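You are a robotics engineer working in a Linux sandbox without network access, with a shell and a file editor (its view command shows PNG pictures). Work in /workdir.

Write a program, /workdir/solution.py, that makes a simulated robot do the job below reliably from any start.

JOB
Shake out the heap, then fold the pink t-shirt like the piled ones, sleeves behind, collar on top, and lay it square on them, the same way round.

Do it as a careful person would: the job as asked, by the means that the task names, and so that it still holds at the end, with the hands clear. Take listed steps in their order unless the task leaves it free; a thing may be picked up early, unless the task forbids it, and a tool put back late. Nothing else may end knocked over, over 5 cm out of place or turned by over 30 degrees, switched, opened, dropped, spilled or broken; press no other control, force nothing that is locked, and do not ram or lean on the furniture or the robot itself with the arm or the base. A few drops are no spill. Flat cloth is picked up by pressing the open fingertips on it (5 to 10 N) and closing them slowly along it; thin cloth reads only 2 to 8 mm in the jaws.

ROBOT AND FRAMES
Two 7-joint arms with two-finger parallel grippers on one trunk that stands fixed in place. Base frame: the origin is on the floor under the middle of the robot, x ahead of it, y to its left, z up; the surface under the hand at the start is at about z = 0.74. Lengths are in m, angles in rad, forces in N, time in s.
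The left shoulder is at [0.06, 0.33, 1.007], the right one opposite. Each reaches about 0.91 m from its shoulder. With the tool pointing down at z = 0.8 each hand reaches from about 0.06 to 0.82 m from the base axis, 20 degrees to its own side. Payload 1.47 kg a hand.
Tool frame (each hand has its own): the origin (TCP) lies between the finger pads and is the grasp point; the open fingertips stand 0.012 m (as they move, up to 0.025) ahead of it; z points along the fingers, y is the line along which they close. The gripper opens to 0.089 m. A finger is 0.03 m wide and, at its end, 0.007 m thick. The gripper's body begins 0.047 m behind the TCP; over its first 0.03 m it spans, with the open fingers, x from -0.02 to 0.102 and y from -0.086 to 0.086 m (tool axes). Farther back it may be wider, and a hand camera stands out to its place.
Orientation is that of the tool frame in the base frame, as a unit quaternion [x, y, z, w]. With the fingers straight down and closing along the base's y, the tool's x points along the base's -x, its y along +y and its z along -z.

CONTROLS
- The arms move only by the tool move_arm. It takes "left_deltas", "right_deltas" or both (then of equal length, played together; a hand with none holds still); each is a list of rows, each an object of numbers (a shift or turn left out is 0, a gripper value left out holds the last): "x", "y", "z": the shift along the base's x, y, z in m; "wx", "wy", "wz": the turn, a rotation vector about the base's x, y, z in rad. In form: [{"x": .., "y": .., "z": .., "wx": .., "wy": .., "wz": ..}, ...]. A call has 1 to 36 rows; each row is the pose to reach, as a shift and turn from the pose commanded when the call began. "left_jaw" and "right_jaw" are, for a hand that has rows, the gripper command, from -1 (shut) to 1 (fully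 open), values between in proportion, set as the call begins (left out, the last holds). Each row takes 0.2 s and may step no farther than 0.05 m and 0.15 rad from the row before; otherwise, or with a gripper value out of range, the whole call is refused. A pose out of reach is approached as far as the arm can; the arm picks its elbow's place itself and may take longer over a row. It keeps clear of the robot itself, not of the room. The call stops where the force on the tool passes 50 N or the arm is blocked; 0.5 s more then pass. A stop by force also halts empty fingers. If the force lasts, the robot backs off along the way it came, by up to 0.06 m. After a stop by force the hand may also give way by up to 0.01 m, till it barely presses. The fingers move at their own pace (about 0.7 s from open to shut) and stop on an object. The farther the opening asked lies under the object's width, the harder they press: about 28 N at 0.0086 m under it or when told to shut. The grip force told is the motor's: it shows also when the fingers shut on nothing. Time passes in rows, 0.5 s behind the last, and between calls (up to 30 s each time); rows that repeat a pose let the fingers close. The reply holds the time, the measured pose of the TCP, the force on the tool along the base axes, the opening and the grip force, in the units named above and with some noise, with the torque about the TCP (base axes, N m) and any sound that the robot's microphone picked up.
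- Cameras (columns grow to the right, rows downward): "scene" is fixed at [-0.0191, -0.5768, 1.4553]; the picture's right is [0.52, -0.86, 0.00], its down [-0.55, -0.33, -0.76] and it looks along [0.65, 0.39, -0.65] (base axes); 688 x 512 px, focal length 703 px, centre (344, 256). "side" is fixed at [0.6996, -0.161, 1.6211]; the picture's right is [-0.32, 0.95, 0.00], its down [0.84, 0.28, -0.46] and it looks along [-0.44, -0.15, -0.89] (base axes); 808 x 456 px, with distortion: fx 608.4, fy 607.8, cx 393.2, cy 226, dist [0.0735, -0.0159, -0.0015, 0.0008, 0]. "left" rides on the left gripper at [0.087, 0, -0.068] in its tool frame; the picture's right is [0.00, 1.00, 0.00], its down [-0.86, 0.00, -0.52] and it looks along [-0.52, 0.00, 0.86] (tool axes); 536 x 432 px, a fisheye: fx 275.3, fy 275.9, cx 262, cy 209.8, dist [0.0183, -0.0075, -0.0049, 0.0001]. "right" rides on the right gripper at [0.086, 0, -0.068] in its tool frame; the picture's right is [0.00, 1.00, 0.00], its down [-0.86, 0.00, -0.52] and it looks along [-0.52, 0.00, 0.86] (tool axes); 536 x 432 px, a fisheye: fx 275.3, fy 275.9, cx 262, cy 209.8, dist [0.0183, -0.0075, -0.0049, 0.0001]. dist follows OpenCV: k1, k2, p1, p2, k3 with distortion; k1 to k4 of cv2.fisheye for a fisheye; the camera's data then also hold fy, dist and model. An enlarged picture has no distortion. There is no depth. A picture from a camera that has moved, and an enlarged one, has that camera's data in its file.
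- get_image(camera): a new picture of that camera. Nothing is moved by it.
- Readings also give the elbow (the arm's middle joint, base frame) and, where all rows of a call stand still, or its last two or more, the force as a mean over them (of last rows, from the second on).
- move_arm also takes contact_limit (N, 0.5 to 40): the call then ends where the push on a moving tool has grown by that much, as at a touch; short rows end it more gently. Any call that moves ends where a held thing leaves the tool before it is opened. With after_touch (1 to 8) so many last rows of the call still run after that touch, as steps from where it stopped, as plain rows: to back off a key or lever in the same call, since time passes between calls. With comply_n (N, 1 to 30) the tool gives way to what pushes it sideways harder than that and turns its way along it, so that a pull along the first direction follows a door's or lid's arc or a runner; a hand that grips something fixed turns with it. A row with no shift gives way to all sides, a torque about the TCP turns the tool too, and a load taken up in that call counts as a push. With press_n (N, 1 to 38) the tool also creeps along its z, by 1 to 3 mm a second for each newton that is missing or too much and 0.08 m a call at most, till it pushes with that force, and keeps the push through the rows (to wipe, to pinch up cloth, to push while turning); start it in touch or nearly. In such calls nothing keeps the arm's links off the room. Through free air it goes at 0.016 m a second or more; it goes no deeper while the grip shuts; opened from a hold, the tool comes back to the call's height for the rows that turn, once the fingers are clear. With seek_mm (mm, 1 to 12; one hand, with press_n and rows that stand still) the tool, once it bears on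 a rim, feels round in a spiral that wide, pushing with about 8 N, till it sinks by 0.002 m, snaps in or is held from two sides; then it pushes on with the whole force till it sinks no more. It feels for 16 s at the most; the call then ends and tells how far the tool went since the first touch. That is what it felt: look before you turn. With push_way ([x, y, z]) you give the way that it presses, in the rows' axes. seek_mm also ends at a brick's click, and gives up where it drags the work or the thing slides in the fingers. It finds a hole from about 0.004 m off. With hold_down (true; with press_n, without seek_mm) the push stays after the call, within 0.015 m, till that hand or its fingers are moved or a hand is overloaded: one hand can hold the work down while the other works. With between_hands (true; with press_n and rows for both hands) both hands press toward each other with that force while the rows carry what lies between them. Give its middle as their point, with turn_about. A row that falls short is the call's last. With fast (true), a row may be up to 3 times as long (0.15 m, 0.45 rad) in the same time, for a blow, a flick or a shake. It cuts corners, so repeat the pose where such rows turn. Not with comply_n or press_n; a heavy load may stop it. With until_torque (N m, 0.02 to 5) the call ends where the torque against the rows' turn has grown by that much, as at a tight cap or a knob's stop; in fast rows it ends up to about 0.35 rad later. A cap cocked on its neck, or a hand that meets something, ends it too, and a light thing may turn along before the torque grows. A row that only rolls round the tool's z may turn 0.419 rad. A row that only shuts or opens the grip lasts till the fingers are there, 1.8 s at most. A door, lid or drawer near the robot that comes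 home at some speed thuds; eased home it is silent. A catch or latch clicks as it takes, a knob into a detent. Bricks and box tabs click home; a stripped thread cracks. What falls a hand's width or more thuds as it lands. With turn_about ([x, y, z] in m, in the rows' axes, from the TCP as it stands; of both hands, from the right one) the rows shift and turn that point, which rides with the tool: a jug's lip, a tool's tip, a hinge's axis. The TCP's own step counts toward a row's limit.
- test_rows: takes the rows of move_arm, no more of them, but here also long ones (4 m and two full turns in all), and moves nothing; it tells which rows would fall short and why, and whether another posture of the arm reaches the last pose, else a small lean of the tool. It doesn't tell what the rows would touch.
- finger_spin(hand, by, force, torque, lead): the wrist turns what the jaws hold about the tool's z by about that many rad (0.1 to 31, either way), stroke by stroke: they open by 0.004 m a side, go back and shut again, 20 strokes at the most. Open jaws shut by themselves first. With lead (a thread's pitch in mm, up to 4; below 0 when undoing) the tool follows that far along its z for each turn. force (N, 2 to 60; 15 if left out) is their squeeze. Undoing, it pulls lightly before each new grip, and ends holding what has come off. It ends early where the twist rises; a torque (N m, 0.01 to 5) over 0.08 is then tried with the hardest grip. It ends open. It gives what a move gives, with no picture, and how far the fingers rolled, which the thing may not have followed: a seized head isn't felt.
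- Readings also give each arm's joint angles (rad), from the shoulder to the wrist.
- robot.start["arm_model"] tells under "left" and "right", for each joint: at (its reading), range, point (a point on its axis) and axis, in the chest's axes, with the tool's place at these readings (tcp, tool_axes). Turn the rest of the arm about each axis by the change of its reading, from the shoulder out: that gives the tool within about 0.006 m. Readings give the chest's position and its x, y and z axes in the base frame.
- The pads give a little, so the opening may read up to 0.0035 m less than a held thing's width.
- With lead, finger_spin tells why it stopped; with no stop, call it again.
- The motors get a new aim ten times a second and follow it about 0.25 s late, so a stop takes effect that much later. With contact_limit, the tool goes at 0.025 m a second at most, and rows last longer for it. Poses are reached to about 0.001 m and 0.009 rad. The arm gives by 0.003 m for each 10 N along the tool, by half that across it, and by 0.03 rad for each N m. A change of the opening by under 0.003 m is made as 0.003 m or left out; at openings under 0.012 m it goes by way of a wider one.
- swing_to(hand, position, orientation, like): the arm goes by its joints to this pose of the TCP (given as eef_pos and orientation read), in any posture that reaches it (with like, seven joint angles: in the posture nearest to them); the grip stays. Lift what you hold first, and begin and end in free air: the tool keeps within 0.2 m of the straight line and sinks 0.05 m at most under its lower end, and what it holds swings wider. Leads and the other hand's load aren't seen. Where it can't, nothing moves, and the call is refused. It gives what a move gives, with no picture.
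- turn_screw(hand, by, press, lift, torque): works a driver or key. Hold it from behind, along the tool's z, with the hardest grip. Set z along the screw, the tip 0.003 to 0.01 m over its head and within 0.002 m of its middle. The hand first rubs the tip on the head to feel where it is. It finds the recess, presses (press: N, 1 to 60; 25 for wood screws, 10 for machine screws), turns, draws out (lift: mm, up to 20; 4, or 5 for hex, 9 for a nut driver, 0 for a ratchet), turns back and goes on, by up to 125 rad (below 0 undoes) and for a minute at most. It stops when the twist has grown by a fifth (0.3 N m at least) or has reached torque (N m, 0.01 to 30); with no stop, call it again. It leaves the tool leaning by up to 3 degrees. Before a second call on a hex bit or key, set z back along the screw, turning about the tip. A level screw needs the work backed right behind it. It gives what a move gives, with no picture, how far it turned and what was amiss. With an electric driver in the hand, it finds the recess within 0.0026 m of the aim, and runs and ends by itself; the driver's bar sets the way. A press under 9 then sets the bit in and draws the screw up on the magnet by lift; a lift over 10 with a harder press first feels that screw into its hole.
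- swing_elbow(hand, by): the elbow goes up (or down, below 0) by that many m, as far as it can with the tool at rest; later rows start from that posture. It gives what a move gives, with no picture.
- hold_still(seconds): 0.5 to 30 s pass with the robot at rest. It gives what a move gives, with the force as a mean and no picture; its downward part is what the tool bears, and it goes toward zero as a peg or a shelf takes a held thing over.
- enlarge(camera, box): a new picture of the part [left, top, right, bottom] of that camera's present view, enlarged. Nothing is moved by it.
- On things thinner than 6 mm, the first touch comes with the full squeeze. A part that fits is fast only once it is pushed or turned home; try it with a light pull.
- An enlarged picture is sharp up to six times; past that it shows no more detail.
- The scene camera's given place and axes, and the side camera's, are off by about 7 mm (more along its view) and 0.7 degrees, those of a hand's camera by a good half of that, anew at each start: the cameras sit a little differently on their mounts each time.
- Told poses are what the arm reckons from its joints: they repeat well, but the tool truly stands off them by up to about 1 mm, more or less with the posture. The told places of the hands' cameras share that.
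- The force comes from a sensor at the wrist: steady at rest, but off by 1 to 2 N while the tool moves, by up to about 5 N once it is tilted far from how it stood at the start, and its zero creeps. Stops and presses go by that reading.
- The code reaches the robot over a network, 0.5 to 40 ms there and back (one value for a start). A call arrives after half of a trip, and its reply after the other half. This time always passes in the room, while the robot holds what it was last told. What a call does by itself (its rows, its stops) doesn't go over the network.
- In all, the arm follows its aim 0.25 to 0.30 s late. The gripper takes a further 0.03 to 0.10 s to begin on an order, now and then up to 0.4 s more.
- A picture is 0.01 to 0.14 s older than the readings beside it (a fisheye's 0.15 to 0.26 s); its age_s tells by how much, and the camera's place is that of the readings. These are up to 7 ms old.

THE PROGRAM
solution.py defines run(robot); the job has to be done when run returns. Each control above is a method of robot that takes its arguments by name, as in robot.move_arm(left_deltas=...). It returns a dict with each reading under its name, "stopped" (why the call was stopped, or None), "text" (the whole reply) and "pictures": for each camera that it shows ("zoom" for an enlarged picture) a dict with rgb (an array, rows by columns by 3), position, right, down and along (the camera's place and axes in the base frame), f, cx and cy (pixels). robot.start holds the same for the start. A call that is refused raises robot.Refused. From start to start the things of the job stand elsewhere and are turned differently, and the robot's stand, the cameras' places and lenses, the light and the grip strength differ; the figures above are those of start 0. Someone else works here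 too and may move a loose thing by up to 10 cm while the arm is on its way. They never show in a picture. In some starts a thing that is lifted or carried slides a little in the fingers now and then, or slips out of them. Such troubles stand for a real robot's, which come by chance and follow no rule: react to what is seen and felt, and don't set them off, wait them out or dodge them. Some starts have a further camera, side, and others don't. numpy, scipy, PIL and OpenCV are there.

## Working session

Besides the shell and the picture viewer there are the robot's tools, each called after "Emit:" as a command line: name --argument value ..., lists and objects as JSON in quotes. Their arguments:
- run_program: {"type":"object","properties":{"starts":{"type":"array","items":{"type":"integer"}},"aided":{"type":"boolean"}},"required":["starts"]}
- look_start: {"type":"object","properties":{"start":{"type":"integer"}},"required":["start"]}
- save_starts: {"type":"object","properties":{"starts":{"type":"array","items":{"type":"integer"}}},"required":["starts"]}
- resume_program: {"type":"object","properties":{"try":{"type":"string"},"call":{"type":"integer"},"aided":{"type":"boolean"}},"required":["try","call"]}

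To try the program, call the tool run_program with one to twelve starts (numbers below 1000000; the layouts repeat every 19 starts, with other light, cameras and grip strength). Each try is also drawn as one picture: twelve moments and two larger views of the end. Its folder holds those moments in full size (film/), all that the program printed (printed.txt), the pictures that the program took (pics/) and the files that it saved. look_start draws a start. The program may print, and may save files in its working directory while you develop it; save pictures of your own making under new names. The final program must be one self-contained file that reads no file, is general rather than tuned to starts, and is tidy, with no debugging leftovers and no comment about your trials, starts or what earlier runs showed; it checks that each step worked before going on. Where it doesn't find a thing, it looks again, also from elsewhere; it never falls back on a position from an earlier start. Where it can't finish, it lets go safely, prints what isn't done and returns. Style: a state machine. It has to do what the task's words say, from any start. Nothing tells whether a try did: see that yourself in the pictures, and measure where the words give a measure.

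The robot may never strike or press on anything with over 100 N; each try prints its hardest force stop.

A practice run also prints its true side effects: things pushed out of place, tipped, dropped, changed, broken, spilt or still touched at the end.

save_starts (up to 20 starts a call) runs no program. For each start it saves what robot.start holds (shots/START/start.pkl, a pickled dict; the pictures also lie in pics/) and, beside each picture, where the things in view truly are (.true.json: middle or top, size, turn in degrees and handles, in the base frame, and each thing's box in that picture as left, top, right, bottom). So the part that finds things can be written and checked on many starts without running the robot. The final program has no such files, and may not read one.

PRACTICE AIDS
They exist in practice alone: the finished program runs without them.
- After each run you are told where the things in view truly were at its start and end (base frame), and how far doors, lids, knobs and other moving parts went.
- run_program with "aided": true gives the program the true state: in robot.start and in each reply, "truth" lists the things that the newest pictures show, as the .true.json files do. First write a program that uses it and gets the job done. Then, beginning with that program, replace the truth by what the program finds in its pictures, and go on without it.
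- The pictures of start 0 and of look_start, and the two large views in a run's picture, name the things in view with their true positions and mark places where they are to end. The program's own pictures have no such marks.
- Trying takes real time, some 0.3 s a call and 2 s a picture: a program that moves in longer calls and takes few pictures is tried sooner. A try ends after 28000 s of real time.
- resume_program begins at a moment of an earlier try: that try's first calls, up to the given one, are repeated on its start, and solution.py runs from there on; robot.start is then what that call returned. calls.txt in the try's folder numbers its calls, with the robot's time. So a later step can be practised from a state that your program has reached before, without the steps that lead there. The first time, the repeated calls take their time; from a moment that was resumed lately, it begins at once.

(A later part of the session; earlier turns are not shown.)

```bash
cd /workdir; ls; cat arms.py
```

```text
__pycache__
acts.py
arms.py
dev.py
feas.py
feas2.py
feas3.py
kin.py
last.py
lib0.py
oz.py
pics
runs
sh.py
shots
solution.py
start0
v
vis.py
import math

import cv2
import numpy as np
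from scipy import ndimage
from scipy.spatial.transform import Rotation

HANDS = ("left", "right")
OTHER = {"left": "right", "right": "left"}
SHOULDER = {"left": np.array([0.06, 0.33, 1.007]), "right": np.array([0.06, -0.33, 1.007])}
TABLE_Z = 0.74
TIP = 0.025                 # the shut fingertips stand this far ahead of the TCP
FULL_GAP = 0.0888
UPPER_ARM, FOREARM = 0.2977, 0.351
REACH = 0.628               # shoulder to wrist, a little short of the stretched arm
CLEAR = 0.015               # least room between the two arms

# Balls that enclose a hand, in tool axes from the fingertips: x, y, z, radius.
HAND_BALLS = np.array([
    [0, 0, -0.03, 0.026], [0, 0.035, -0.075, 0.028], [0, -0.035, -0.075, 0.028],
    [0, 0.025, -0.125, 0.045], [0, -0.025, -0.125, 0.045], [0.087, 0, -0.093, 0.027],
    [0.06, 0, -0.125, 0.02], [-0.04, 0, -0.125, 0.025], [0, 0, -0.17, 0.052],
    [0, 0, -0.22, 0.056], [0, 0, -0.275, 0.056]])
LEANS = np.array([(x, y) for x in np.arange(-10, 11) for y in np.arange(-10, 11)
                  if math.hypot(x, y) <= 10.5]) * 0.15


class Trouble(Exception):
    """A step did not work; the state machine lets go and looks again."""


# ---------------------------------------------------------------- geometry
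# A pose is [x, y, z, lean x, lean y, spin]: the place of the fingertips, the way and angle
# by which the fingers point off the vertical, and the heading of the camera's side.

def wrap(angle):
    return (angle + np.pi) % (2 * np.pi) - np.pi


def unit(angle):
    return np.array([math.cos(angle), math.sin(angle)])


def heading(v):
    return math.atan2(v[1], v[0])


def normed(v):
    return np.asarray(v) / max(np.linalg.norm(v), 1e-9)


def across(v):
    return np.array([-v[1], v[0]])


def bearing(hand, point):
    return heading(np.asarray(point)[:2] - SHOULDER[hand][:2])


def tilt_of(lean):
    lean = np.asarray(lean)
    return Rotation.from_rotvec(np.stack([lean[..., 1], -lean[..., 0], 0 * lean[..., 0]], -1))


def rotation_of(pose):
    spin = pose[..., 5]
    upright = Rotation.from_quat(np.stack([np.cos(spin / 2), np.sin(spin / 2), 0 * spin, 0 * spin], -1))
    return tilt_of(pose[..., 3:5]) * upright


def tcp_of(pose):
    return pose[..., :3] - rotation_of(pose).apply([0, 0, TIP])


def make_pose(hand, point, spin, lean=(0, 0)):
    """The spin is wound to the side of the last joint's stop on which the arm can hold it."""
    ahead = bearing(hand, point)
    return np.r_[point, lean, ahead + wrap(spin - ahead)]


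def shifted(pose, by):
    return pose + np.r_[by, 0, 0, 0]


def raised(pose, by):
    return shifted(pose, (0, 0, by))


def arm_balls(hand, poses):
    """Balls round hand and arm, elbow up, and the stretch from shoulder to wrist, for each pose."""
    axes = rotation_of(poses).as_matrix()
    centres = poses[:, None, :3] + np.einsum("nij,mj->nmi", axes, HAND_BALLS[:, :3])
    tool = axes[:, :, 2]
    top = poses[:, :3] - (0.247 + TIP) * tool - SHOULDER[hand]
    offset = np.cross(tool, np.cross([0, 0, 1.0], top))
    wrist = top - 0.076 * offset / np.linalg.norm(offset, axis=1, keepdims=True)
    stretch = np.linalg.norm(wrist, axis=1, keepdims=True)
    line = wrist / stretch
    span = np.minimum(stretch, UPPER_ARM + FOREARM)
    foot = (UPPER_ARM ** 2 - FOREARM ** 2 + span ** 2) / (2 * span)
    upward = np.array([0, 0, 1.0]) - line * line[:, 2:]
    upward /= np.linalg.norm(upward, axis=1, keepdims=True)
    elbow = foot * line + np.sqrt(np.maximum(UPPER_ARM ** 2 - foot ** 2, 0)) * upward
    links = [wrist + (elbow - wrist) * k for k in np.linspace(0, 1, 6)] + [elbow * 0.7, elbow * 0.35]
    centres = np.concatenate([centres, np.stack(links, 1) + SHOULDER[hand]], 1)
    return centres, stretch[:, 0]


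RADII = np.r_[HAND_BALLS[:, 3], 0.07, 0.07, 0.075, 0.075, 0.08, 0.08, 0.08, 0.08]


def room_between(left, right):
    """Least distance between the arms' balls; the leading axes broadcast."""
    square = ((left ** 2).sum(-1)[..., :, None] + (right ** 2).sum(-1)[..., None, :]
              - 2 * left @ np.swapaxes(right, -1, -2))
    return (np.sqrt(np.maximum(square, 0)) - RADII[:, None] - RADII).min((-1, -2))


def lean_options(hand, wish, pinching, before=None, count=45):
    """The leans nearest to the wish in which the arm reaches the pose and only the fingers touch."""
    if pinching:
        leans = np.arange(-0.8, 0.81, 0.05)[:, None] * unit(wish[5])
    else:
        leans = wish[3:5] + np.vstack([LEANS, LEANS / 3])
    poses = np.tile(wish, (len(leans), 1))
    poses[:, 3:5] = leans
    centres, stretch = arm_balls(hand, poses)
    lowest = (centres[:, 1:, 2] - RADII[1:]).min(1)
    good = ((stretch < REACH) & (stretch > 0.19) & (np.hypot(*leans.T) < 1.6)
            & (lowest > min(wish[2], TABLE_Z + 0.05) + 0.012))
    cost = ((leans - wish[3:5]) ** 2).sum(1) + 200 * np.maximum(stretch - REACH + 0.015, 0) ** 2
    if before is not None:
        cost += 0.3 * ((leans - before[3:5]) ** 2).sum(1)
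    order = np.flatnonzero(good)[np.argsort(cost[good])]
    if len(order) > count:
        order = np.r_[order[:10], order[10:(count - 10) * 8:8]]
    return poses[order], centres[order], cost[order]


def settle_leans(wishes, pinching=False, before=None):
    """Poses at the wished places that are in reach and keep the arms apart, and their cost."""
    options = {h: lean_options(h, wish, pinching, before and before[h]) for h, wish in wishes.items()}
    if any(len(cost) == 0 for _, _, cost in options.values()):
        raise Trouble("a place is out of reach")
    if len(options) == 1:
        (hand, (poses, _, cost)), = options.items()
        return {hand: poses[0]}, cost[0]
    (left, left_balls, left_cost), (right, right_balls, right_cost) = (options[h] for h in HANDS)
    if room_between(left_balls[0], right_balls[0]) > CLEAR + 0.035:
        return {"left": left[0], "right": right[0]}, left_cost[0] + right_cost[0]
    room = room_between(left_balls[:, None], right_balls[None])
    cost = left_cost[:, None] + right_cost + 600 * np.maximum(CLEAR + 0.035 - room, 0) ** 2
    cost[room < CLEAR + 0.01] = np.inf
    i, j = np.unravel_index(np.argmin(cost), cost.shape)
    if np.isinf(cost[i, j]):
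        raise Trouble("the arms would meet")
    return {"left": left[i], "right": right[j]}, cost[i, j]


def settle_way(wishes, before=None):
    """settle_leans along a list of stations."""
    way, total = [], 0.0
    for wish in wishes:
        before, cost = settle_leans(wish, before=before)
        way.append(before)
        total += cost
    return way, total / len(way)


def rows_through(stations, step, turn):
    """Evenly paced poses along the stations (an array: station, hand, pose), the first left out."""
    legs = np.diff(stations, axis=0)
    tcp_legs = np.linalg.norm(np.diff(tcp_of(stations.reshape(-1, 6)).reshape(*stations.shape[:2], 3), axis=0), axis=2)
    turns = np.linalg.norm(legs[..., 3:], axis=2) * (1 + 0.3 * np.hypot(*stations[..., 3:5].T).max())
    clock = np.r_[0, np.cumsum(np.maximum(tcp_legs / step, turns / turn).max(1) + 1e-6)]
    times = np.linspace(0, clock[-1], math.ceil(clock[-1]) + 1)[1:]
    flat = stations.reshape(len(stations), -1)
    return np.stack([np.interp(times, clock, column) for column in flat.T], 1).reshape(len(times), -1, 6)


def jaw_command(gap):
    return float(np.clip(2 * gap / FULL_GAP - 1, -1, 1))


# ---------------------------------------------------------------- the robot

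class Arms:
    """Moves both arms through stations, each a dict of poses by hand."""

    def __init__(self, robot):
        self.robot = robot
        self.readings = dict(robot.start)

    def call(self, name, **arguments):
        try:
            reply = getattr(self.robot, name)(**arguments)
        except self.robot.Refused as refusal:
            raise Trouble(f"{name} was refused: {refusal}")
        self.readings.update(reply)
        return reply

    def picture(self, hand):
        return self.call("get_image", camera=hand)["pictures"][hand]

    def gap(self, hand):
        return self.readings[hand + "_finger_gap"]

    def force(self, hand):
        return np.array(self.readings[hand + "_force"])

    def pose(self, hand):
        rotation = Rotation.from_quat(self.readings[hand + "_orientation"])
        tool = rotation.apply([0, 0, 1.0])
        tip = self.readings[hand + "_eef_pos"] + TIP * tool
        lean = normed(tool[:2]) * math.atan2(math.hypot(tool[0], tool[1]), -tool[2])
        spin = heading((tilt_of(lean).inv() * rotation).apply([1.0, 0, 0]))
        ahead = bearing(hand, tip - 0.25 * tool)
        return np.r_[tip, lean, ahead + wrap(spin - ahead)]

    def poses(self, hands=HANDS):
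        return {hand: self.pose(hand) for hand in hands}

    def rows(self, stations, step=0.047, turn=0.14):
        now, table = self.poses(), []
        for station in [{}] + stations:
            now = {**now, **station}
            table.append([now[hand] for hand in HANDS])
        return rows_through(np.array(table), step, turn)

    @staticmethod
    def room(rows):
        return room_between(*(arm_balls(h, rows[:, i])[0] for i, h in enumerate(HANDS)))

    def is_clear(self, rows):
        now = self.room(np.array([[self.pose(hand) for hand in HANDS]]))[0]
        return self.room(rows).min() > min(CLEAR, now - 0.003)

    def deltas(self, rows, hands):
        arguments = {}
        for hand in hands:
            now, poses = self.pose(hand), rows[:, HANDS.index(hand)]
            turns = (rotation_of(poses) * rotation_of(now).inv()).as_rotvec()
            arguments[hand + "_deltas"] = [dict(zip(("x", "y", "z", "wx", "wy", "wz"), map(float, row)))
                                           for row in np.c_[tcp_of(poses) - tcp_of(now), turns]]
        return arguments

    def play(self, rows, hands, gaps=None, **options):
        """Plays the rows. Returns why they were stopped at a touch, or None; other stops are Trouble."""
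        if not self.is_clear(rows):
            raise Trouble("the arms would meet")
        jaws = {hand + "_jaw": jaw_command(gap) for hand, gap in (gaps or {}).items()}
        for part in np.array_split(rows, math.ceil(len(rows) / 36)):
            stopped = self.call("move_arm", **self.deltas(part, hands), **jaws, **options)["stopped"]
            if stopped and "contact_limit" in options:
                return stopped
            if stopped:
                raise Trouble(stopped)
            for hand in hands:
                miss = np.linalg.norm(self.pose(hand)[:3] - part[-1, HANDS.index(hand), :3])
                if miss > 0.02 and "press_n" not in options:
                    raise Trouble(f"the {hand} arm fell short by {miss:.3f} m")
        return None

    def move(self, *stations, step=0.047, turn=0.14, rest=0, **options):
        rows = self.rows(list(stations), step, turn)
        rows = np.concatenate([rows] + [rows[-1:]] * rest)
        return self.play(rows, [h for h in HANDS if any(h in station for station in stations)], **options)

    def stay(self, hands, count=1, **options):
        return self.move(self.poses(hands), rest=count - 1, **options)

    def travel(self, goal, parks, **options):
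        """Takes empty hands to the goal: together, in turn, or by way of their parking places."""
        ways = [[goal]]
        for first in HANDS:
            second = OTHER[first]
            if len(goal) == 2:
                ways.append([{first: goal[first]}, goal])
                ways.append([{first: parks[first]}, {second: goal[second]}, goal])
        ways.append([{hand: parks[hand] for hand in goal}, goal])
        for way in ways:
            if self.is_clear(self.rows(way)):
                return self.move(*way, **options)
        raise Trouble("the arms block each other's way")

    def pinch(self, poses, gap, force=7):
        """Presses the open fingertips on the cloth at the poses and shuts them."""
        self.move({h: raised(p, 0.01) for h, p in poses.items()}, step=0.03, gaps=dict.fromkeys(poses, gap))
        self.stay(poses, 5, press_n=force)
        self.stay(poses, gaps=dict.fromkeys(poses, 0), press_n=force)
```

```bash
cd /workdir; cat acts.py; cat dev.py; cat vis.py; cat last.py; cat sh.py; cat solution.py; nproc
```

```text
from arms import *
import itertools

PARK = {"left": make_pose("left", [0.36, 0.40, 1.05], 0.0), "right": make_pose("right", [0.36, -0.48, 1.05], 0.0)}


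def wish(point, height, spin, lean=(0, 0)):
    return np.r_[point[:2], TABLE_Z + height, lean, spin]


def wound(hand, track):
    """The track with its spins wound to the middle of the last joint's range, and what that costs."""
    off = track[:, 5] - np.array([bearing(hand, pose) for pose in track])
    turns = round((off.max() + off.min()) / (4 * np.pi)) * 2 * np.pi
    worst = np.abs(off - turns).max()
    if worst > 2.75:
        raise Trouble("the wrist does not turn that far")
    return track - [0, 0, 0, 0, 0, turns], 0.25 * max(worst - 1.5, 0) ** 2


def hold_plans(tracks, hands=HANDS):
    """Ways to pinch at the head of each track and follow it, as (cost, stations), the best first."""
    plans = []
    for order in itertools.permutations(hands, len(tracks)):
        for flips in itertools.product((0, np.pi), repeat=len(tracks)):
            try:
                held = {hand: wound(hand, np.array(track) + [0, 0, 0, 0, 0, flip])
                        for hand, track, flip in zip(order, tracks, flips)}
                wishes = [{hand: held[hand][0][k] for hand in order} for k in range(len(tracks[0]))]
                first, pinch_cost = settle_leans(wishes[0], pinching=True)
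                over, _ = settle_leans({hand: raised(pose, 0.09) for hand, pose in first.items()})
                way, way_cost = settle_way(wishes[1:], first)
            except Trouble:
                continue
            plans.append((pinch_cost + way_cost + sum(cost for _, cost in held.values()), [over, first] + way))
    return sorted(plans, key=lambda plan: plan[0])


def reachable(arms, stations):
    rows = np.array([[{**PARK, **station}[hand] for hand in HANDS] for station in stations])
    return "fall short" not in arms.call("test_rows", **arms.deltas(rows, HANDS))["text"]


def lay_tracks(points, outward, end, way, flip, length=0.41):
    """Two points of an edge are lifted, turned and drawn along the way till their middle is at end."""
    middle, half = np.mean(points, 0), (points[0] - points[1]) / 2
    turn = wrap(heading(way) + np.pi * flip - heading(outward))
    start = end - (length + 0.06) * way
    first = middle - 0.15 * outward
    path = [(middle, 0.003, 0), (middle - 0.04 * outward, 0.12, 0), (first, 0.33, 0),
            (first, length + 0.04, 0), (first, length + 0.13, 0)]
    path += [(first + (start - first) * k, length + 0.02, turn * k) for k in (0.33, 0.67, 1)]
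    path += [(end - 0.27 * way, 0.22, turn), (end - 0.08 * way, 0.04, turn), (end, 0.012, turn), (end, 0.1, turn)]
    spin = heading(half) + np.pi / 2
    return [[wish(at + side * np.linalg.norm(half) * unit(heading(half) + by), height, spin + by)
             for at, height, by in path] for side in (1, -1)]


def fold_track(start, end, spin, first_lean, last_lean, last_height=0.014, rise=0.85):
    """Half a circle from start over to end and away; the fingers turn from pointing ahead to pointing back."""
    way, radius = normed(end - start), np.linalg.norm(end - start) / 2
    arc = [wish(start + way * radius * (1 - math.cos(k * np.pi)),
                0.003 + (last_height - 0.003) * k + rise * radius * math.sin(k * np.pi), spin,
                way * (first_lean + (last_lean - first_lean) * k)) for k in np.linspace(0, 1, 7)]
    return arc + [shifted(arc[-1], np.r_[0.025 * way, 0.012]), shifted(arc[-1], np.r_[0.04 * way, 0.09])]


def tuck_track(point, inward, flap, spin, lean=0.4):
    """A point of a fold line rises till the flap hangs free and comes down so that it trails under."""
    top = flap + 0.025
    path = [(0, 0.003, 0), (0.06 * top, 0.4 * top, 0), (0.3 * top, 0.78 * top, 0), (0.72 * top, top, 0),
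            (0.62 * top, 0.8 * top, 0), (0.25 * top, 0.42 * top, 0.5), (0.008, 0.03, 1), (0, 0.012, 1),
            (-0.015, 0.03, 1), (-0.02, 0.1, 1)]
    return [wish(point + by * inward, height, spin, k * lean * inward) for by, height, k in path]
import os,time,sys
import numpy as np
import arms
from arms import *
from acts import *
from vis import ortho, project
np.set_printoptions(suppress=True,precision=3,linewidth=200)
_log=None
def log(*a):
    global _log
    if _log is None: _log=open('log.txt','a')
    print(*a,file=_log,flush=True)
def startno(): return int(os.getcwd().split('start')[-1].split('_')[0])
def runno(): return int(os.path.basename(os.getcwd()).split('_')[0])
def instrument(A):
    inner=A.call; A.n=0
    def call(s,name,**k):
        t=time.time(); o=inner(s,name,**k); A.n+=1
        if name=='move_arm':
            ee=[np.linalg.norm(arm_balls(h,s.pose(h)[None])[0][0,16]-s.readings[h+'_elbow']) for h in HANDS]
            log(f"[{A.n} t={o.get('time')} r{time.time()-t:.0f}] "+' | '.join(f"{h[0]}{s.pose(h)[:3]} {np.round(s.pose(h)[3:],1)} F{s.readings[h+'_force'][2]} g{s.gap(h)} e{e:.2f}" for h,e in zip(HANDS,ee) if h+'_deltas' in k),(o.get('stopped') or '')[:90])
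            for l in o['text'].split('\n'):
                if not l.startswith(('left_','right_','chest','time','taken','stopped','truth')) and 'joints allow' not in l: log('     >',l[:300], [s.readings[h+'_joint angles'] for h in HANDS] if 'reach' in l else '')
        elif name in('get_image','enlarge'):
            t=truth(s)
            log(f'[{A.n} pic]',{k:t[k] for k in('own_corners','neck','lies_open','top_z') if k in t} if t else '')
        elif name=='test_rows': log(f'[{A.n} test]',o['text'][:300].replace('\n',' '))
        return o
    A.call=call
def truth(s,name='pink'):
    T=s.readings.get('truth',[]); T=T if isinstance(T,list) else T.get('things',[])
    for t in T:
        if name in t['name']: return t
def pink(rgb):
    L=np.log(cv2.GaussianBlur(rgb,(0,0),0.8).astype('f4')+4); a=L[...,0]-L[...,1]; b=L[...,2]-L[...,1]
    return (a+b>0.36)&(b>-0.12)&(a-b>0.04)&(rgb[...,0]>35)
def cloud(cam,z=0.745,res=0.0015):
    m=pink(ortho(cam,0.1,1.0,-0.95,0.65,res,z)); m=cv2.morphologyEx(m.astype('u1'),cv2.MORPH_OPEN,np.ones((3,3)))
    n,lab,st,_=cv2.connectedComponentsWithStats(m); m=ndimage.binary_fill_holes(lab==1+np.argmax(st[1:,4]))
    i,j=np.nonzero(m); return np.c_[1.0-i*res,0.65-j*res]
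def view(h,c,z=1.18,spin=None):
    spin=bearing(h,c) if spin is None else spin
    return make_pose(h,np.r_[np.asarray(c)[:2]-0.05*unit(spin),z],spin,0.25*unit(spin))
def scan(g,c,h='left',spin=None,z=0.745,zc=1.18,box=[110,0,420,280]):
    g.travel({h:view(h,c,zc,spin),OTHER[h]:PARK[OTHER[h]]},PARK,gaps={h:0.09},rest=1,fast=True,step=0.1,turn=0.35)
    cam=g.call('enlarge',camera=h,box=box)['pictures']['zoom']
    return cloud(cam,z)
def ext(X,k,lo,hi):
    m=(X[:,k]>lo)&(X[:,k]<hi); return X[m,1-k].min(),X[m,1-k].max()
def take(g,tracks,gap,hands=HANDS):
    plans=hold_plans(tracks,hands); log('plans',[round(float(c),2) for c,_ in plans])
    for c,way in plans:
        if reachable(g,way): break
    else: raise Trouble('no plan')
    g.travel({**PARK,**way[0]},PARK,fast=True,step=0.1,turn=0.35,gaps=dict.fromkeys(way[0],gap))
    g.pinch(way[1],gap)
    return way[2:]
def let_go(g,*exits,gap=0.03):
    hands=list(exits[0])
    g.stay(hands,gaps=dict.fromkeys(hands,gap)); g.move(*exits)
def shake(g,low,high,n=2):
    rows=np.array([[s[h] for h in HANDS] for s in [high,high,low,low]*n])
    g.play(rows,HANDS,fast=True)
def lay(g,way,n=2):
    g.move(*way[:3]); log('F',g.force('left'),g.force('right'))
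    if n: shake(g,way[2],way[3],n)
    g.move(*way[4:-1])
    let_go(g,way[-1])
def hem_points(g,along=0.018,inward=0.018):
    O=np.array(truth(g)['own_corners'])[:,:2]; e=normed(O[1]-O[0]); u=across(e); u*=np.sign(u@(O[2]-O[0]))
    return np.array([O[0]+e*along+u*inward,O[1]-e*along+u*inward]),-u
import numpy as np, cv2, json, pickle
def project(cam, P):
    d = np.asarray(P, float) - np.asarray(cam['position'])
    x, y, z = d @ np.asarray(cam['right']), d @ np.asarray(cam['down']), d @ np.asarray(cam['along'])
    fx, fy = cam['f'], cam.get('fy', cam['f'])
    if cam.get('model') == 'fisheye':
        r = np.hypot(x, y) + 1e-12; th = np.arctan2(r, z); k = cam['dist']; t2 = th*th
        td = th*(1+t2*(k[0]+t2*(k[1]+t2*(k[2]+t2*k[3]))))
        u, v, ok = x/r*td, y/r*td, th < 1.25
    else:
        ok = z > 1e-3; z = np.where(ok, z, 1); u, v = x/z, y/z
        if 'dist' in cam:
            k1,k2,p1,p2,k3 = cam['dist']; r2 = u*u+v*v; ok = ok & (r2 < 1.5)
            s = 1+r2*(k1+r2*(k2+r2*k3))
            u, v = u*s+2*p1*u*v+p2*(r2+2*u*u), v*s+p1*(r2+2*v*v)+2*p2*u*v
    return np.stack([fx*u+cam['cx'], fy*v+cam['cy']], -1), ok
def ortho(cam, x0,x1,y0,y1,res,z=0.74):
    xs = np.arange(x1, x0, -res); ys = np.arange(y1, y0, -res)
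    X, Y = np.meshgrid(xs, ys, indexing='ij')
    uv, ok = project(cam, np.stack([X, Y, np.full_like(X, z)], -1))
    uv[~ok] = -10
    return cv2.remap(np.ascontiguousarray(cam['rgb']), uv[...,0].astype('f4'), uv[...,1].astype('f4'), cv2.INTER_CUBIC)
def load(path):
    c = json.load(open(path[:-4]+'.json')); c['rgb'] = cv2.imread(path)[:,:,::-1].copy(); return c
def sheet(tiles, cols, path, size=None, labels=None):
    out=[]
    for i,t in enumerate(tiles):
        t=np.ascontiguousarray(t)
        if size: t=cv2.resize(t,size,interpolation=cv2.INTER_AREA)
        else: t=t.copy()
        if labels: cv2.putText(t,str(labels[i]),(4,16),0,0.5,(0,0,0),3); cv2.putText(t,str(labels[i]),(4,16),0,0.5,(255,255,0),1)
        out.append(t)
    while len(out)%cols: out.append(out[0]*0)
    cv2.imwrite(path, np.vstack([np.hstack(out[i:i+cols]) for i in range(0,len(out),cols)])[:,:,::-1])
import sys,glob,os
from vis import *
# last.py run [half size] : ortho of the zoom pics (centred on the view), other pics as they are
d=glob.glob('runs/%03d*'%int(sys.argv[1]))[0]; r=float(sys.argv[2]) if len(sys.argv)>2 else 0.25; skip=int(sys.argv[3]) if len(sys.argv)>3 else 0
F=sorted(glob.glob(d+'/pics/*.png'))[skip:]
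T=[];L=[]
for f in F:
    c=load(f)
    if 'zoom' in f:
        p=np.array(c['position']); a=np.array(c['along']); m=p+a*(0.75-p[2])/a[2]+[0.12,0,0]*np.array(p[2]-0.75)/0.53
        T.append(ortho(c,m[0]-r,m[0]+r,m[1]-r,m[1]+r,r/250,0.75))
    else: T.append(c['rgb'])
    L.append(os.path.basename(f))
sheet(T,min(len(T),3),'v/a.jpg',(500,500),L)
import sys,glob
from vis import *
# sh.py pattern [cols] [w]
T=[];L=[]
for d in sorted(glob.glob('runs/'+sys.argv[1]),key=lambda d:int(d.split('start')[1].split('_')[0])):
    for f in sorted(glob.glob(d+'/pics/*.png')):
        if '000_' in f: continue
        T.append(cv2.imread(f)[:,:,::-1]); L.append(d.split('start')[1]+' '+f.split('/')[-1][:-4])
c=int(sys.argv[2]) if len(sys.argv)>2 else 4; w=int(sys.argv[3]) if len(sys.argv)>3 else 1400//c
sheet(T,c,'v/a.jpg',(w,int(w*0.8)),L)
import sys,json
sys.path.insert(0,'/workdir')
from dev import *
instrument(Arms)
def run(robot):
    g=Arms(robot); log([(h,g.pose(h),wrap(g.pose(h)[5]-bearing(h,g.pose(h))),g.readings[h+'_joint angles'][6]) for h in HANDS])
    S={'left':make_pose('left',[0.38,0.15,1.2],0.,(0.25,0)),'right':make_pose('right',[0.38,-0.52,1.2],0.,(0.25,0))}
    g.travel(S,PARK,rest=2)
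    T={}
    for h in HANDS:
        g.picture(h); T.update({t['name']:t for t in g.readings['truth']} if isinstance(g.readings['truth'],list) else {t['name']:t for t in g.readings['truth']['things']})
    json.dump(T,open('truth.json','w'))
    for k in ('pink t-shirt','folded teal t-shirt'):
        c=np.array(T[k]['centre'])
        g.travel({'right':view('right',c,1.1),'left':PARK['left']},PARK,rest=2)
        g.call('enlarge',camera='right',box=[122,0,402,280])
2
```

```bash
cd /workdir; cat runs/020_start6/log.txt | cut -c1-400; ls runs/020_start6 runs/020_start6/pics runs/020_start6/film; for i in 0 1 2 3 4 5 6 7 8 9 10 11; do head -1 runs/020_start$i/log.txt | cut -c1-330; done; python sh.py '020*' 6 260
```

```text
[('left', array([ 0.505,  0.287,  0.973,  0.   ,  0.   , -3.14 ]), np.float64(-3.0437934007069614), -2.609), ('right', array([ 0.457, -0.071,  1.015, -0.002,  0.   ,  3.14 ]), np.float64(2.5612339924358816), -2.564)]
[1 t=5.6 r4] l[0.387 0.157 1.186] [ 0.2 -0.  -0.2] F0.3 g0.0888 e0.07 | r[ 0.397 -0.465  1.185] [ 0.2 -0.   0.3] F1.9 g0.0812 e0.02 stopped in row 25 (right hand): the force on the tool passed its limit at 59 N (the readin
     > stops so far: 1, the hardest at 59 N 
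runs/020_start6:
calls.txt
film
film.png
log.txt
pics
printed.txt
solution.py

runs/020_start6/film:
00_0s.png
01_0s.png
02_0s.png
03_6s.png
04_6s.png
05_6s.png
06_6s.png
07_6s.png
08_6s.png
09_6s.png
10_6s.png
11_6s.png

runs/020_start6/pics:
000_left.json
000_left.png
000_right.json
000_right.png
000_scene.json
000_scene.png
000_side.json
000_side.png
[('left', array([ 0.462, -0.027,  1.026,  0.   ,  0.   , -3.142]), np.float64(-2.4151511192199546), -2.386), ('right', array([ 0.355, -0.515,  1.08 ,  0.002,  0.   , -3.142]), np.float64(-2.5815475487104287), 2.426)]
[('left', array([ 0.506, -0.002,  1.006,  0.   ,  0.   , -3.142]), np.float64(-2.5022992449157027), -2.433), ('right', array([ 0.33 , -0.462,  0.989,  0.   ,  0.   , -3.142]), np.float64(-2.688054720967955), 2.4)]
[('left', array([ 0.4  ,  0.234,  1.026,  0.002,  0.   , -3.14 ]), np.float64(-2.8641696466968134), -2.354), ('right', array([ 0.38 , -0.095,  1.054,  0.   ,  0.   ,  3.142]), np.float64(2.5077608647116403), -2.471)]
[('left', array([ 0.454, -0.089,  0.977,  0.   , -0.002, -3.142]), np.float64(-2.325759214400515), -2.337), ('right', array([ 0.399, -0.463,  1.056,  0.   ,  0.   , -3.142]), np.float64(-2.7675697469949307), 2.517)]
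[('left', array([ 0.433,  0.162,  1.   ,  0.   ,  0.   , -3.142]), np.float64(-2.7185828410770174), -2.667), ('right', array([ 0.36 , -0.155,  1.078, -0.002, -0.   ,  3.144]), np.float64(2.6148647479690768), -2.4)]
[('left', array([ 0.365,  0.141,  1.078,  0.   ,  0.   , -3.142]), np.float64(-2.586417072691809), -2.424), ('right', array([ 0.411, -0.212,  1.004,  0.   ,  0.   ,  3.142]), np.float64(2.8174542476851467), -2.416)]
[('left', array([ 0.505,  0.287,  0.973,  0.   ,  0.   , -3.14 ]), np.float64(-3.0437934007069614), -2.609), ('right', array([ 0.457, -0.071,  1.015, -0.002,  0.   ,  3.14 ]), np.float64(2.5612339924358816), -2.564)]
[('left', array([ 0.429,  0.174,  0.995,  0.002,  0.002, -3.142]), np.float64(-2.7415863943738668), -2.512), ('right', array([ 0.448, -0.117,  0.985,  0.002,  0.002,  3.138]), np.float64(2.6362893349292467), -2.625)]
[('left', array([ 0.447,  0.119,  0.977,  0.002,  0.   , -3.142]), np.float64(-2.642589845030907), -2.646), ('right', array([ 0.406, -0.222,  1.067,  0.   ,  0.   ,  3.144]), np.float64(2.8410369484599016), -2.433)]
[('left', array([ 0.367,  0.138,  1.074,  0.   ,  0.   , -3.14 ]), np.float64(-2.579792613196966), -2.423), ('right', array([ 0.362, -0.149,  1.057,  0.   ,  0.   ,  3.144]), np.float64(2.604001652877228), -2.433)]
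[('left', array([ 0.389, -0.045,  1.026, -0.002, -0.002, -3.138]), np.float64(-2.28687892856902), -2.285), ('right', array([ 0.441, -0.465,  1.016, -0.002,  0.   , -3.142]), np.float64(-2.802437246324526), 2.489)]
[('left', array([ 0.457, -0.075,  0.986,  0.   ,  0.   , -3.142]), np.float64(-2.3462122911904615), -2.283), ('right', array([ 0.409, -0.5  ,  1.065,  0.   ,  0.   , -3.14 ]), np.float64(-2.685743002602454), 2.438)]
```

View /workdir/v/a.jpg

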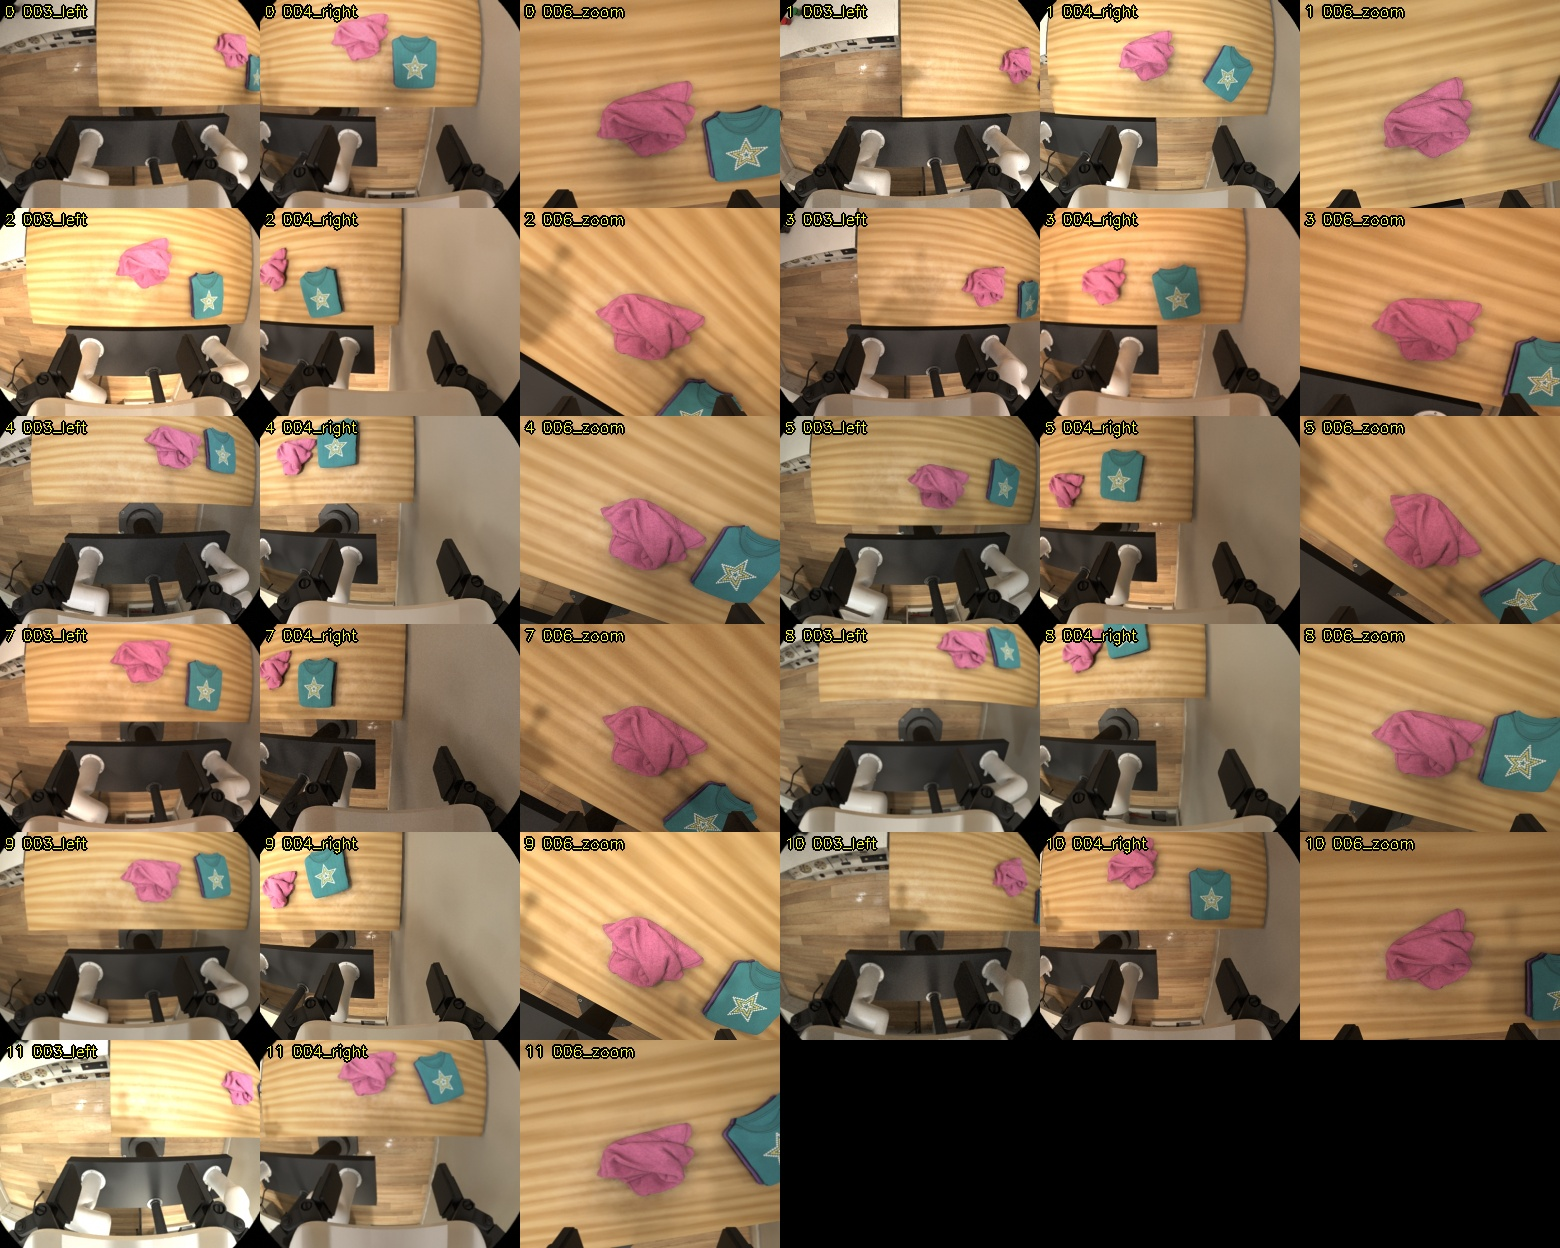

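```bash
cd /workdir; cat runs/020_start6/printed.txt | head -30 | cut -c1-600; cat runs/020_start6/calls.txt | cut -c1-800; python - <<'E'
import cv2
a=cv2.imread('runs/020_start6/film.png'); print(a.shape)
E
```

```text
Traceback (most recent call last):
  File "solution.py", line 8, in run
    g.travel(S,PARK,rest=2)
    ~~~~~~~~^^^^^^^^^^^^^^^
  File "/workdir/arms.py", line 283, in travel
    return self.move(*way, **options)
           ~~~~~~~~~^^^^^^^^^^^^^^^^^
  File "/workdir/arms.py", line 267, in move
    return self.play(rows, [h for h in HANDS if any(h in station for station in stations)], **options)
           ~~~~~~~~~^^^^^^^^^^^^^^^^^^^^^^^^^^^^^^^^^^^^^^^^^^^^^^^^^^^^^^^^^^^^^^^^^^^^^^^^^^^^^^^^^^
  File "/workdir/arms.py", line 257, in play
    raise Trouble(stopped)
arms.Trouble: stopped in row 25 (right hand): the force on the tool passed its limit at 59 N (the readings are from after the stop); the commanded pose is now the measured one
1 5.6 s move_arm
(1000, 1280, 3)
```

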